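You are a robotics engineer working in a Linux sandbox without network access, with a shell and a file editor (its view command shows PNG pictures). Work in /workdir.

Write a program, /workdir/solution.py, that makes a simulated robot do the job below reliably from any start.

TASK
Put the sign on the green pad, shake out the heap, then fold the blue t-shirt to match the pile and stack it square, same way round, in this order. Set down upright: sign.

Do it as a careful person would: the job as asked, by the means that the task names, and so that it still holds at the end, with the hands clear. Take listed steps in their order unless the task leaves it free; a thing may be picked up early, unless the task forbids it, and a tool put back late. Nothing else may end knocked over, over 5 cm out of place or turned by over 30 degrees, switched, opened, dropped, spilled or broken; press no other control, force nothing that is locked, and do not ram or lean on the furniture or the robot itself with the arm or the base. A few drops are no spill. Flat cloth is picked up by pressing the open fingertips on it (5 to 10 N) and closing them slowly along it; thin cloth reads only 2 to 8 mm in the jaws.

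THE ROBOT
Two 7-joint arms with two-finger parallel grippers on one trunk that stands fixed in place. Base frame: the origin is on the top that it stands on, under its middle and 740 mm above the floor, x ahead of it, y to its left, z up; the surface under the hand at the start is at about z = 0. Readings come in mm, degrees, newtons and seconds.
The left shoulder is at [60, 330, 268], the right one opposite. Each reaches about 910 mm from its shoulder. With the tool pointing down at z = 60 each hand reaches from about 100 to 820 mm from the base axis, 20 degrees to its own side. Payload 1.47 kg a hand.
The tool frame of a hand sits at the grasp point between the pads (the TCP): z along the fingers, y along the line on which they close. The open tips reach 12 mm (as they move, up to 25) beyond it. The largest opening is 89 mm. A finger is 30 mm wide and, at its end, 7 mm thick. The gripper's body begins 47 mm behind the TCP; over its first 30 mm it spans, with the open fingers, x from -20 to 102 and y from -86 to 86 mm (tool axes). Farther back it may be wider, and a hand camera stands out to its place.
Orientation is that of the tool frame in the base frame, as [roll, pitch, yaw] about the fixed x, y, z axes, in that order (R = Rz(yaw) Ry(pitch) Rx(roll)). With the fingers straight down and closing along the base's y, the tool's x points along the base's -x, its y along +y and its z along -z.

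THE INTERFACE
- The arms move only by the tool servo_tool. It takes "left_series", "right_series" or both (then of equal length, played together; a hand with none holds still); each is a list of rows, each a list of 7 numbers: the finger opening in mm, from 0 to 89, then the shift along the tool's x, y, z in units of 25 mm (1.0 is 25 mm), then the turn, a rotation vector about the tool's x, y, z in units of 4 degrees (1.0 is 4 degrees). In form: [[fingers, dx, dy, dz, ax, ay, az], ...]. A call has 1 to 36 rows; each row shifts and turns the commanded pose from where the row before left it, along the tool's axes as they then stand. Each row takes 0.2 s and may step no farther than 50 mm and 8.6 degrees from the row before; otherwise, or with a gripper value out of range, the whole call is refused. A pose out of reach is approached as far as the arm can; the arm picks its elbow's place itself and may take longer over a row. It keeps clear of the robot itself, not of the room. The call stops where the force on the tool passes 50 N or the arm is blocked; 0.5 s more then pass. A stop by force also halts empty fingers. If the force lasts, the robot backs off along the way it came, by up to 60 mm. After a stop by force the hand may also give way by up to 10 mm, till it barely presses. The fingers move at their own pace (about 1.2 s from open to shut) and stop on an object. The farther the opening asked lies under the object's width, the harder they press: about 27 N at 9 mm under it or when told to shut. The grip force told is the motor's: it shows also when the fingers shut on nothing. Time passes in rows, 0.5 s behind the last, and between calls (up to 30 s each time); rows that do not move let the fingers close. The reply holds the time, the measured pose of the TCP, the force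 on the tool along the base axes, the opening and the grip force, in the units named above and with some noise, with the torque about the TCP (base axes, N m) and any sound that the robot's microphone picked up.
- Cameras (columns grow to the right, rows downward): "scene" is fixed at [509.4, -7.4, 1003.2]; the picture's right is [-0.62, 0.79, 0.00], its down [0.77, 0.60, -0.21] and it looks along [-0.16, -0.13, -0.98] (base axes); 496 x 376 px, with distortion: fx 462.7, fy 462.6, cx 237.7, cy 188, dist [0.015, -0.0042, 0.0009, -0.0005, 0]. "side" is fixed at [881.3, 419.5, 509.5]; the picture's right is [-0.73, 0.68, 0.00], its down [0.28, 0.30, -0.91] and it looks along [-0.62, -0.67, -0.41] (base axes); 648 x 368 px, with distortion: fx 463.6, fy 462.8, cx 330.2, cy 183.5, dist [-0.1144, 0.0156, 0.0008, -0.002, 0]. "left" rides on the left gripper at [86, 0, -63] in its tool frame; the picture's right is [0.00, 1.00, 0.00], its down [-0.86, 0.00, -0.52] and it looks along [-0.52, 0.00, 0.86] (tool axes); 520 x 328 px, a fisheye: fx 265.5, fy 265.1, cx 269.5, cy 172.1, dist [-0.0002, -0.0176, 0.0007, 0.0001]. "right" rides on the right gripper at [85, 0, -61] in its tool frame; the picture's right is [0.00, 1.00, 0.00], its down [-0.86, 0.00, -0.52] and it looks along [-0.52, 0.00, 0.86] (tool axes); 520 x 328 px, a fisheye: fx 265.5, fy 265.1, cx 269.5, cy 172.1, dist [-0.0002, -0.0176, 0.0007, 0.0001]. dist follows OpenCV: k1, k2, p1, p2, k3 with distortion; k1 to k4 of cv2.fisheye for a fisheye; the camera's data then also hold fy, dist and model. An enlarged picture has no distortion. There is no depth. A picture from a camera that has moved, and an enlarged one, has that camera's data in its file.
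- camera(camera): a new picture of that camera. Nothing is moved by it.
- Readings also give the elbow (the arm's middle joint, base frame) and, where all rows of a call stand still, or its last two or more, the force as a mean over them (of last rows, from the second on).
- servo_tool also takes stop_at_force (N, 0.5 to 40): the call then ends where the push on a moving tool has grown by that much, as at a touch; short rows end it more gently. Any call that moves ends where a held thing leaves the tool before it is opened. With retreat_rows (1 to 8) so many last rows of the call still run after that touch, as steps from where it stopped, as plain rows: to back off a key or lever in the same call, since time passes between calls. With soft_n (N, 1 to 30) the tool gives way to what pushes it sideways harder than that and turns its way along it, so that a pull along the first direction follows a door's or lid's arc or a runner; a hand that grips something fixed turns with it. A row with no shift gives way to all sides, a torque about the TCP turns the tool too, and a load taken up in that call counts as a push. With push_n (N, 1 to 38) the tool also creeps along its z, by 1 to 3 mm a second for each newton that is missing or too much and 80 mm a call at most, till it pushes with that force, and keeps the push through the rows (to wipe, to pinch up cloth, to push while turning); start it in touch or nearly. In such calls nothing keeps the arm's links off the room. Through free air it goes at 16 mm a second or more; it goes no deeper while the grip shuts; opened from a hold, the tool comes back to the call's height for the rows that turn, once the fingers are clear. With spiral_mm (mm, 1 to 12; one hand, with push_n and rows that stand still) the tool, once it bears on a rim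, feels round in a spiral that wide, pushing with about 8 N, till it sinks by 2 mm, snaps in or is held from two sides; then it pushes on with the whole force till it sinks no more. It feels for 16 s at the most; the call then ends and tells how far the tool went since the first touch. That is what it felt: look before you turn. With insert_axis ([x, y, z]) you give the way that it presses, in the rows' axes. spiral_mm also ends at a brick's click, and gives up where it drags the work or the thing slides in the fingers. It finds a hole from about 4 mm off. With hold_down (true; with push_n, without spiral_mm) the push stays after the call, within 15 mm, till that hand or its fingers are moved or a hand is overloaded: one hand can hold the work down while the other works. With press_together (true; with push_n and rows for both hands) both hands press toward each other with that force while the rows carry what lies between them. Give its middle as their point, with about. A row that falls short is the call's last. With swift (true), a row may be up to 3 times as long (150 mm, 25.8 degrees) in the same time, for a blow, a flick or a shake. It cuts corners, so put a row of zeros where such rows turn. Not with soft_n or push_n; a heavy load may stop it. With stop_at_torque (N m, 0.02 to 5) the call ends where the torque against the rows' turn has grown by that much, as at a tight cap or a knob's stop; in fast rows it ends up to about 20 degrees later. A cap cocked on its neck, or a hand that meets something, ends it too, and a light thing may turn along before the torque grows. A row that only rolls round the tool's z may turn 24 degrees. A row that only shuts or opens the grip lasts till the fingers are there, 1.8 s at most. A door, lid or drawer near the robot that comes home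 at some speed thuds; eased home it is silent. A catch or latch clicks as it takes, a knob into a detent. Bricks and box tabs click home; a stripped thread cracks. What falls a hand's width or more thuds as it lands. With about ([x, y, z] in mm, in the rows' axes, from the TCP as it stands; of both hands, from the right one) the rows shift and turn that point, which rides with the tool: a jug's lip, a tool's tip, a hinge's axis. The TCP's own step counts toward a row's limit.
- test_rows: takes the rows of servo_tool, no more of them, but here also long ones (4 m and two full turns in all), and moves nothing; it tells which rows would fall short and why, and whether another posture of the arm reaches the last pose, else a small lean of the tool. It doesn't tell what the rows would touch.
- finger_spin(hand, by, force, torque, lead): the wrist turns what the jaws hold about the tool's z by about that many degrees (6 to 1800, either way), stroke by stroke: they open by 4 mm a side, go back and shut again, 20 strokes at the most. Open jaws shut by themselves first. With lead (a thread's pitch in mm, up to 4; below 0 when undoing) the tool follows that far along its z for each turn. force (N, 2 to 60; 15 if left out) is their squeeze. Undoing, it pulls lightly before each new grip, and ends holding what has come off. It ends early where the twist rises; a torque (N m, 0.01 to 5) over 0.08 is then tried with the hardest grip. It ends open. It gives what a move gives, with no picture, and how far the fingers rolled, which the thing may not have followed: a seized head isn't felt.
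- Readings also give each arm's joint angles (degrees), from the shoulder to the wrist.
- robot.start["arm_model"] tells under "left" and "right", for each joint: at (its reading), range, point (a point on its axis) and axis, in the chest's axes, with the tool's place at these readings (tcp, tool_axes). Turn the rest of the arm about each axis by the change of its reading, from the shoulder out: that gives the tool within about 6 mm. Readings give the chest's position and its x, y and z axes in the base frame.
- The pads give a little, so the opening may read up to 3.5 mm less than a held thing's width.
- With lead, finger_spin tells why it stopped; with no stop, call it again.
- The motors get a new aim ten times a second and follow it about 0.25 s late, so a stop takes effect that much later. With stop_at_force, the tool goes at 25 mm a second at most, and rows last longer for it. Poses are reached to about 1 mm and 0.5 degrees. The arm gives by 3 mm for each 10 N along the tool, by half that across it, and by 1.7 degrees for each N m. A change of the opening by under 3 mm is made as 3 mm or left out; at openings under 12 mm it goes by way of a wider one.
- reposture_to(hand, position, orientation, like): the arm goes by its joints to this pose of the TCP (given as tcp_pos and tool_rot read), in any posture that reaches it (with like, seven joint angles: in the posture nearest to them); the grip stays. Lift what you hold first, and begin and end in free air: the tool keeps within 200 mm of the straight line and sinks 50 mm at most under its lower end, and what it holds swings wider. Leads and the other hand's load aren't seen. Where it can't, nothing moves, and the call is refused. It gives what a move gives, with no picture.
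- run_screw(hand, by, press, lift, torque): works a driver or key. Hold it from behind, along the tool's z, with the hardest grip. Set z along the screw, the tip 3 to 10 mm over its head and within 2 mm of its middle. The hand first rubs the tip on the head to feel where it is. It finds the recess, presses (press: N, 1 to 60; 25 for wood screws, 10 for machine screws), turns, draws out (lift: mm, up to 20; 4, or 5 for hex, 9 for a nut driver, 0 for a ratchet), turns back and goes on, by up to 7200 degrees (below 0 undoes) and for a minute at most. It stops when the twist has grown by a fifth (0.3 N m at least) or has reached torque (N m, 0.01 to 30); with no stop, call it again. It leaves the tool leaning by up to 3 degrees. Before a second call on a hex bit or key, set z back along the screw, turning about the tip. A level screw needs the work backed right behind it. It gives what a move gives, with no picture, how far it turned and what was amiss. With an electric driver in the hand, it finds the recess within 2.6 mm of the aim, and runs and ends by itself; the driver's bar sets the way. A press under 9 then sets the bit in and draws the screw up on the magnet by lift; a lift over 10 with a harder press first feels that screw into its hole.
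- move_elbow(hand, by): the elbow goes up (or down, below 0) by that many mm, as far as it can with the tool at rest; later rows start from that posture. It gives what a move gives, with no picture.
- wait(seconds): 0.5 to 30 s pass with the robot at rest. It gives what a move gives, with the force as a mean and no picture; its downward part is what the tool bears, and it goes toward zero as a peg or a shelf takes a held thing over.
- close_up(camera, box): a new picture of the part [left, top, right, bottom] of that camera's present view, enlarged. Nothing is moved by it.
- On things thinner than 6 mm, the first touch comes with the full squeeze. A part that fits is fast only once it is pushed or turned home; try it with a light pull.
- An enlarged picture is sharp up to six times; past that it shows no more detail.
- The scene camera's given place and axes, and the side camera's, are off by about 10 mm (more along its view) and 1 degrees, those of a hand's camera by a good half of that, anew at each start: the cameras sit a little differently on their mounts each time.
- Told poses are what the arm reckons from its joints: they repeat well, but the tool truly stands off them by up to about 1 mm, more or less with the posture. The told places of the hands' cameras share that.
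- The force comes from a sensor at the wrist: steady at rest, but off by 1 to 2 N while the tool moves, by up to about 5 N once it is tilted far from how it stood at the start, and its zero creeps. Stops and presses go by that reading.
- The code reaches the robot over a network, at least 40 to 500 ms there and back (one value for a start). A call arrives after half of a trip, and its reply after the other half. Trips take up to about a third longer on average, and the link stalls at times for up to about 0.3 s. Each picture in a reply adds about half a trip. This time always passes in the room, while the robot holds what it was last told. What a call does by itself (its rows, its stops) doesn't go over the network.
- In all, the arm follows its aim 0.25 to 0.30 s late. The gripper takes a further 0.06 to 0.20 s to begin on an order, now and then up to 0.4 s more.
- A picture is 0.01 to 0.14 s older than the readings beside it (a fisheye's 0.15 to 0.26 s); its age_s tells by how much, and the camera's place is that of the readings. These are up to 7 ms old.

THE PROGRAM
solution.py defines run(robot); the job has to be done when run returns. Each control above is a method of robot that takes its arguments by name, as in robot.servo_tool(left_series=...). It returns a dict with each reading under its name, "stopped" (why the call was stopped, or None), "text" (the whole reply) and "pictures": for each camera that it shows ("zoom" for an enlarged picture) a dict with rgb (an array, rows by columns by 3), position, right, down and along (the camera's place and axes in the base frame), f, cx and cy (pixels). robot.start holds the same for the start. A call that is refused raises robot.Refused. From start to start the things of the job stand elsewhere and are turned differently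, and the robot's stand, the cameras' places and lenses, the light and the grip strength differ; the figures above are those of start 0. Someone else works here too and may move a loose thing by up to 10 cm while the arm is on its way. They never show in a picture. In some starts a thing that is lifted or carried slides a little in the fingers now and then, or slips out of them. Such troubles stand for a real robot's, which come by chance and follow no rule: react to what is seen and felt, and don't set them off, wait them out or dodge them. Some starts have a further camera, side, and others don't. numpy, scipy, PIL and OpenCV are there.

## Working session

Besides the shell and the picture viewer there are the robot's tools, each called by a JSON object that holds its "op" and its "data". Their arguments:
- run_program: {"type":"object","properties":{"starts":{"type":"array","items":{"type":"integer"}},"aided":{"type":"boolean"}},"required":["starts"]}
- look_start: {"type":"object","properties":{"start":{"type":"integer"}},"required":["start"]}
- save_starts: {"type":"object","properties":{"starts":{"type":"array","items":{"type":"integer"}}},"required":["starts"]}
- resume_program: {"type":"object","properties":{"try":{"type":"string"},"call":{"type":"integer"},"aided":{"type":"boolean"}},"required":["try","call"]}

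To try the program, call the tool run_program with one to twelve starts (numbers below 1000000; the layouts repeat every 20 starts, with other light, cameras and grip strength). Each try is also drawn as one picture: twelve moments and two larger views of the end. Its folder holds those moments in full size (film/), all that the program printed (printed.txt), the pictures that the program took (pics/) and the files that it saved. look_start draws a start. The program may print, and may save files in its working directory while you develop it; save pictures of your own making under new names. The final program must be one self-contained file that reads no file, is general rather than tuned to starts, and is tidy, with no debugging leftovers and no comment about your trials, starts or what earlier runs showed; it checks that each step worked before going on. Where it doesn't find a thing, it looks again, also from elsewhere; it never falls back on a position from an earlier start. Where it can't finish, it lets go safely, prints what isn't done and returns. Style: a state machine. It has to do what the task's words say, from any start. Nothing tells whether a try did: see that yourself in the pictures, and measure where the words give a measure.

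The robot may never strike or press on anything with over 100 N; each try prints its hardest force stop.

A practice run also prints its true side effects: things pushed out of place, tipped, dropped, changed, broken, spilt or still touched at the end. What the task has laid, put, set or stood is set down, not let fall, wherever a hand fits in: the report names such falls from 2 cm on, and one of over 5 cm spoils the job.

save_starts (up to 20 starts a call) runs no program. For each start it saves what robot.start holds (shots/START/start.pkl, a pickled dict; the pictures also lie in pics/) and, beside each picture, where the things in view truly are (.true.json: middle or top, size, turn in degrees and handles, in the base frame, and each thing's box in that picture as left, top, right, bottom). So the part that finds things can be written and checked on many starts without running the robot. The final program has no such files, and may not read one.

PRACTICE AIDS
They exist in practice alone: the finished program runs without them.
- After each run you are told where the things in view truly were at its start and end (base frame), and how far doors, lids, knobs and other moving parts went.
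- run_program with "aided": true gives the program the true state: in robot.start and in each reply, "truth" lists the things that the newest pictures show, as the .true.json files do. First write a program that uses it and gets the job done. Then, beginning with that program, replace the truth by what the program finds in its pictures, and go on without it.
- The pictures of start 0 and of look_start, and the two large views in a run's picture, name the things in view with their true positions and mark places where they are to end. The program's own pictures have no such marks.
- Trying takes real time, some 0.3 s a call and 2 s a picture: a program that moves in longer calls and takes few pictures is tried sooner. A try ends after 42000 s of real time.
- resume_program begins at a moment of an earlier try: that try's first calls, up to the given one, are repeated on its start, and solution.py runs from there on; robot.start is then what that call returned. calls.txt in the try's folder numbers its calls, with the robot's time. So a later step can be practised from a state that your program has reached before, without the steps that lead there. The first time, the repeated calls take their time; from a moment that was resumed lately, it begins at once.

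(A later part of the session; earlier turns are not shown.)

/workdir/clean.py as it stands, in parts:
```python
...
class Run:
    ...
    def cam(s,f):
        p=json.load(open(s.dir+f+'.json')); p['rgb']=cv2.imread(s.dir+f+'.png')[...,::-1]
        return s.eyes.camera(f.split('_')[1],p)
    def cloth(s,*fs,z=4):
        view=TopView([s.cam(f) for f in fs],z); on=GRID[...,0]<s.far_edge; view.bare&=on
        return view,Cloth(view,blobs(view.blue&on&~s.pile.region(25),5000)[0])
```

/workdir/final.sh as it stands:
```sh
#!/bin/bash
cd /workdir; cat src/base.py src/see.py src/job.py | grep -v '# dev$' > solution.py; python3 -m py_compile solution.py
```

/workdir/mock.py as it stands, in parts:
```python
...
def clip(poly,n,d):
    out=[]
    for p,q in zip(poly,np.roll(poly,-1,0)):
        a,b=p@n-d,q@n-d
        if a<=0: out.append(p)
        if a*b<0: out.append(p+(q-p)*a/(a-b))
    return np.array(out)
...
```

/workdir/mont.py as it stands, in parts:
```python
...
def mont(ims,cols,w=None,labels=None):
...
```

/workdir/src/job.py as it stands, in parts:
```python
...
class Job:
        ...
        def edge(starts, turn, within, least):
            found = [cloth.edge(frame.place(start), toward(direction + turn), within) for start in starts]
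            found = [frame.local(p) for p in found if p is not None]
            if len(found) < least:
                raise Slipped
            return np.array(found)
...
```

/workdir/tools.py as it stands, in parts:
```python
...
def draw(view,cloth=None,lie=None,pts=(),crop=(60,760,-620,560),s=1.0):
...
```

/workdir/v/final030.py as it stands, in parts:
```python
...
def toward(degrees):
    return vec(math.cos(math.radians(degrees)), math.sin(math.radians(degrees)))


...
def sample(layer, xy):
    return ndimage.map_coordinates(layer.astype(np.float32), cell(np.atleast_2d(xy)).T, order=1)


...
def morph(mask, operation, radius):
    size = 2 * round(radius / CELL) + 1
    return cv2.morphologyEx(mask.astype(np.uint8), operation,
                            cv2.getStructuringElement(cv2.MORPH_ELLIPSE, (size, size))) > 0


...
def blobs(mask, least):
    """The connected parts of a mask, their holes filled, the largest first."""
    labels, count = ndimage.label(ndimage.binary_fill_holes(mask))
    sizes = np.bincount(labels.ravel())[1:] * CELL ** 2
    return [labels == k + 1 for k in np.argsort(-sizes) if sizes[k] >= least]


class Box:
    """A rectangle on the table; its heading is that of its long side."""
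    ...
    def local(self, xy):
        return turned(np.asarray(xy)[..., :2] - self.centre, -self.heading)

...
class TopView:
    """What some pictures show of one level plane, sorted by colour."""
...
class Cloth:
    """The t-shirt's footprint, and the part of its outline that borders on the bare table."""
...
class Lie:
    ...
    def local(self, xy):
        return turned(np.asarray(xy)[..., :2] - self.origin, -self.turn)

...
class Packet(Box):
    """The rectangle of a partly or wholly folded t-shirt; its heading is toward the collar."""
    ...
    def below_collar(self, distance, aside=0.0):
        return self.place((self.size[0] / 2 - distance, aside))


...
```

View /workdir/v/a.jpg

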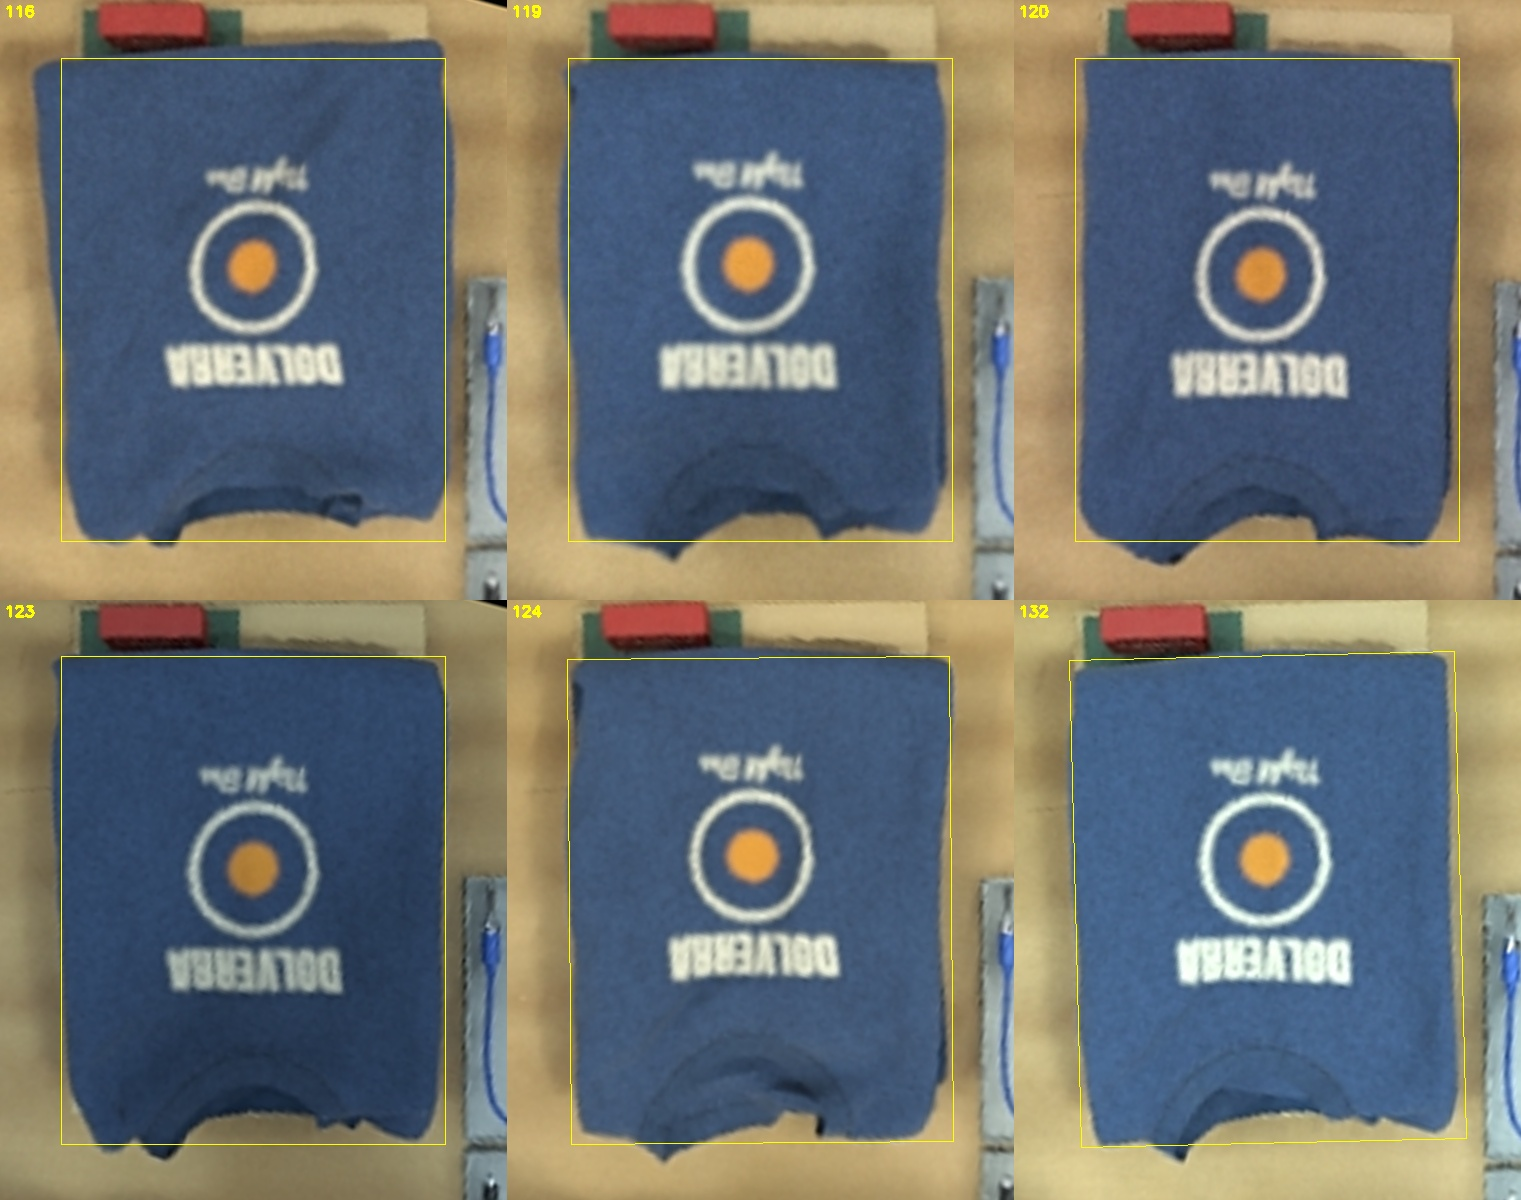

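View /workdir/runs/030_start132/film.png

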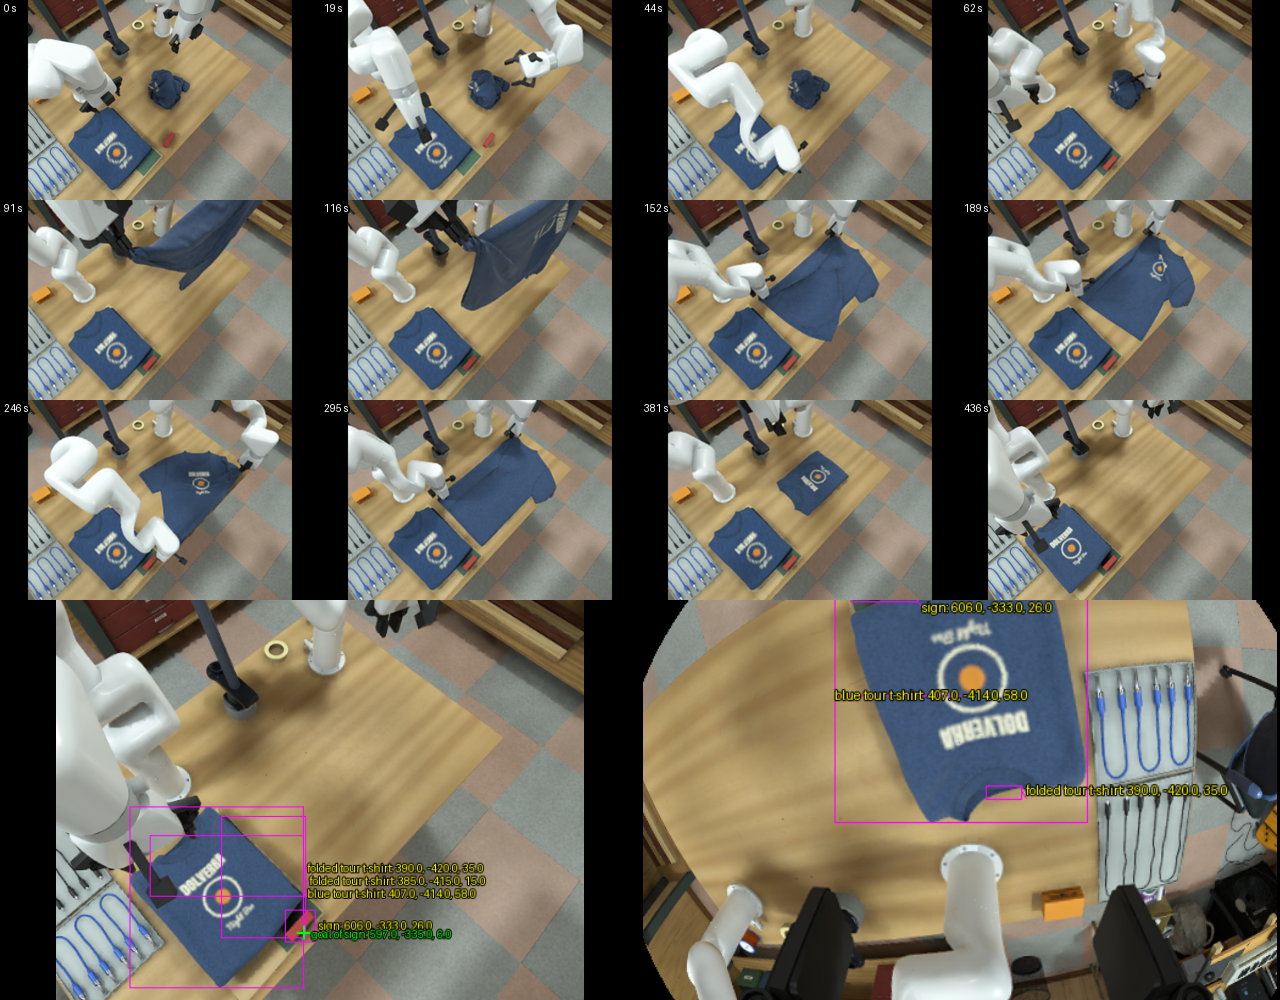

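```bash
cd /workdir; cat > t37.py <<'E'
from clean import *
ims=[];lab=[]
for name,sets in (('030_start116',None),('030_start132',[('080_left','081_right'),('091_left','092_right'),('107_left','108_right')])):
    r=Run(name)
    pairs=[(a,b) for a,b in zip(r.files,r.files[1:]) if a.endswith('left') and b.endswith('right') and int(b[:3])==int(a[:3])+1 and int(a[:3])>60]
    for fs in sets or [pairs[0],pairs[1],pairs[2],pairs[4],pairs[5]]:
        v,cl=r.cloth(*fs); ims.append(draw(v,None,crop=(120,700,-330,540),s=1.1)); lab.append(name[-3:]+' '+fs[0])
        if not sets and fs in(pairs[2],pairs[5]):
            t=Packet(cl,90. if fs==pairs[2] else -90.)
            print(fs,t.size.round(),[int(sum(abs(t.local(cl.edge(t.below_collar(d,s*132),s*toward(t.heading+90)))[1]) for s in(1,-1))) for d in np.linspace(70,t.size[0]-25,7)])
a=np.clip(mont(ims,4,480,lab)*1.25,0,255).astype(np.uint8)
d='runs/029_start110/pics/'
b=mont([d+f+'_right.png' for f in('026','029','035','037','040','050')],6,320,['110 026','029','035','037','040','050'])
cv2.imwrite('v/a.jpg',np.vstack([a,b]))
r=Run('030_start116'); c=r.cam(r.files[-3]); view=TopView([c],r.pile_top+20)
m=[m for m in blobs(morph(view.blue,cv2.MORPH_OPEN,4),6e4) if sample(m,r.pile.centre)[0]][0]
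top=Box((375,-425),(372,286),1.0); q=top.local(Cloth(view,m).outline); print('116 vs true top shirt: beyond edges',(q.max(0)-top.size/2).round(),(-q.min(0)-top.size/2).round())
E
python3 t37.py; sed -n 18,36p runs/029_start110/calls.txt | tr '\n' ';'
```

```text
('102_left', '103_right') [675. 268.] [282, 275, 271, 267, 263, 259, 245]
('124_left', '125_right') [382. 289.] [273, 281, 287, 289, 293, 293, 297]
116 vs true top shirt: beyond edges [14. 16.] [-12.   9.]
18 14.9 s camera;19 17.5 s servo_tool;20 17.6 s camera;21 17.7 s camera;22 20.2 s servo_tool;23 20.3 s camera;24 23.0 s servo_tool;25 23.1 s camera;26 24.9 s servo_tool;27 27.1 s servo_tool;28 28.9 s servo_tool;29 30.4 s servo_tool;30 30.5 s camera;31 33.1 s servo_tool;32 33.2 s camera;33 36.2 s servo_tool;34 36.3 s camera;35 38.3 s servo_tool;36 40.8 s servo_tool;
```

View /workdir/v/a.jpg

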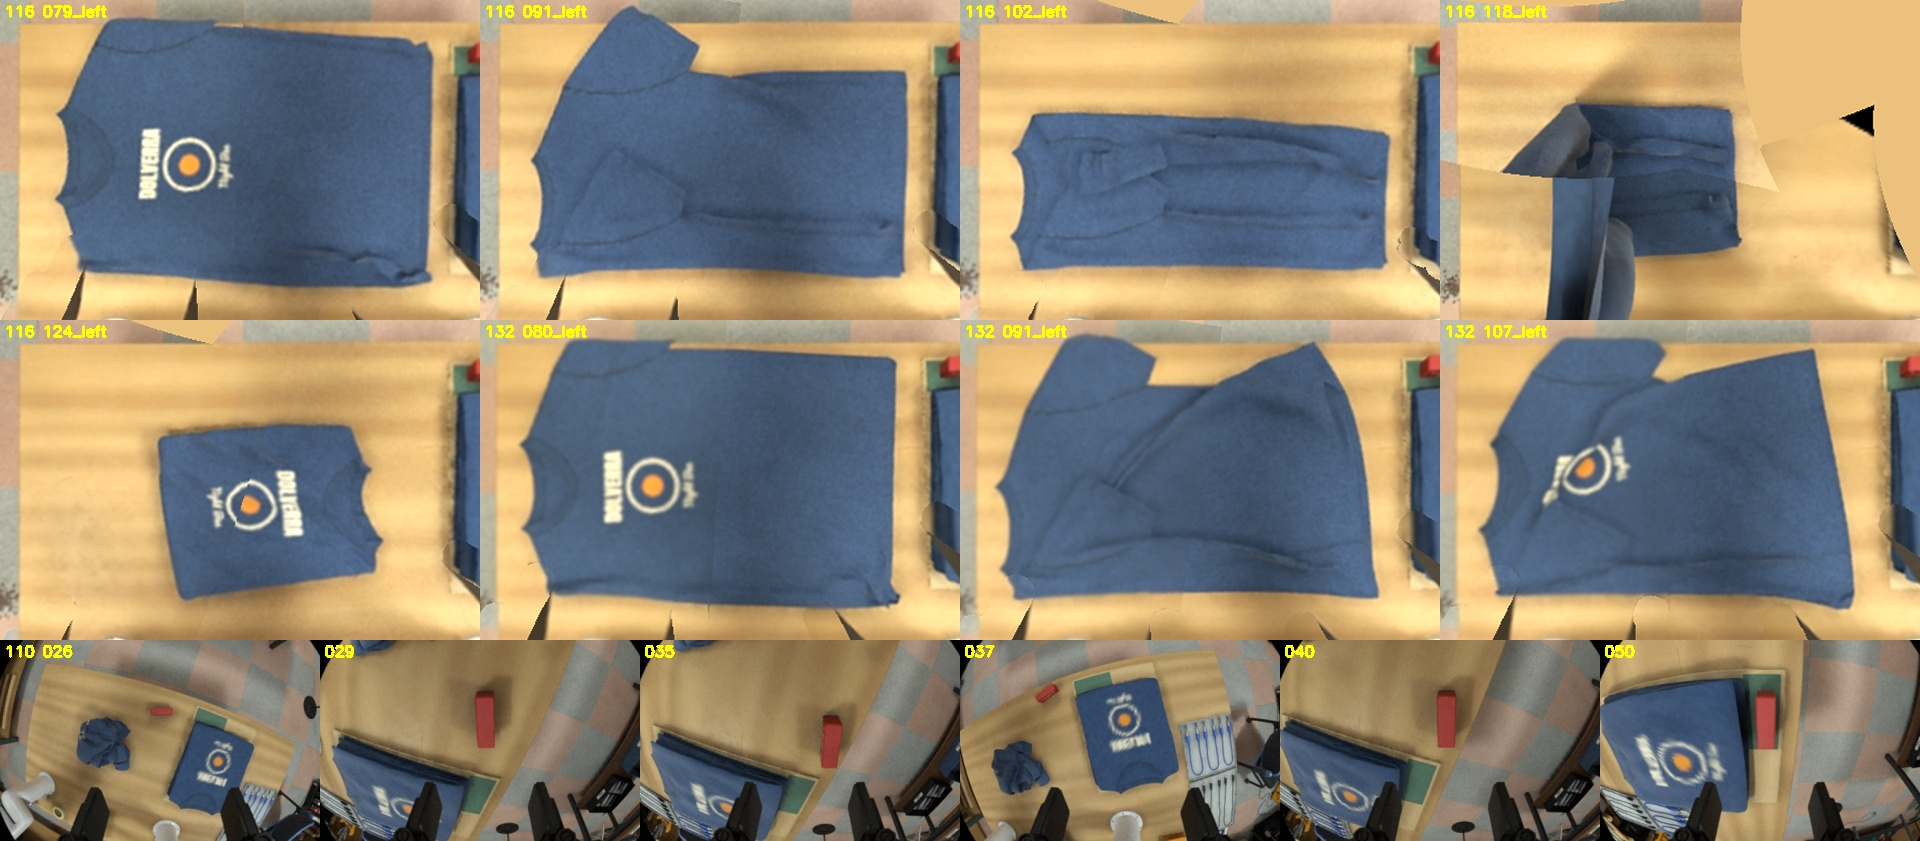

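```bash
cd /workdir; ./final.sh; diff runs/030_start132/solution.py solution.py; for s in 13 4; do timeout 100 python3 mock.py $s | tail -2 | head -1; done
python3 - <<'E'
import ast,re,collections
s=open('solution.py').read(); t=ast.parse(s)
defs={n.name for n in ast.walk(t) if isinstance(n,(ast.FunctionDef,ast.ClassDef))}
defs|={x.id for n in t.body if isinstance(n,ast.Assign) for g in n.targets for x in ast.walk(g) if isinstance(x,ast.Name)}
defs|={n.attr for n in ast.walk(t) if isinstance(n,ast.Attribute) and isinstance(n.ctx,ast.Store)}
defs|={(a.asname or a.name) for n in t.body if isinstance(n,(ast.Import,ast.ImportFrom)) for a in n.names}
c=collections.Counter(re.findall(r'\w+',s)); print('unused:',[d for d in defs if c[d]<2 and d not in('run','__init__')])
E
grep -nEi "truth|open\(|pickle|# dev|\bsay\(|trial|\btry [0-9]|start [0-9]|earlier" solution.py; grep -n "print(" solution.py; grep -n "#" solution.py | cut -c1-130
```

```text
576c576
< LAST_START = 420.0  # seconds after which the t-shirt is not begun anew
---
> LAST_START = 780.0  # seconds after which the t-shirt is not begun anew
All done.
All done.
unused: []
485:    def shows_print(self, distance):
1121:        if not (packet.measures(self.pile.size + (9, -16), (22, 18), 20) and packet.shows_print(-SPOT[1] - 8)):
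1197:                packet.shows_print(-SPOT[1] - 16) and folded.spot is not None and
1234:        print("Not done: " + "; ".join(left) if left else "All done.")
11:# The robot. Lengths are in mm and angles in degrees, in the base frame.
217:# The top view: a grid over the table.
222:# The things. The flat t-shirt's frame has x across it, toward the wearer's left when it lies face up,
223:# and y from the hem toward the collar, where it is zero.
572:# The job.
575:MOST_VISITS = 12  # of any one state
576:LAST_START = 780.0  # seconds after which the t-shirt is not begun anew
577:GRASP_HEIGHT = 15.0  # of the fingertips on the sign
578:LANE = 420.0  # the x at which the t-shirt is drawn out
579:SEAM = 198.0  # from the t-shirt's middle to the end of a shoulder
580:WIDTH = 264.0  # of the strip with both sides folded in; it widens a little when it is carried
581:COLLAR_HALF = 399.0  # the strip's length above the cross fold, with what the fold's roll takes up
582:SPOT_TO_TOP = 9.0  # from the pile's print, which lies in a hollow, up to its highest point
583:# The collar's way over the fold: run and height as shares of the half's length.
585:# The packet's way down onto the pile: run that is left, height, and pitch that keeps the collar in the air.
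587:# Views of the pile's print for the left and the right hand: place, twist, and where it shows in the picture.
641:    # Finding things
697:    # The sign
749:    # Handling cloth
800:    # Seeing cloth
855:    # Shaking out
975:    # Folding
1126:    # Stacking
1212:    # Trouble, and the end
```

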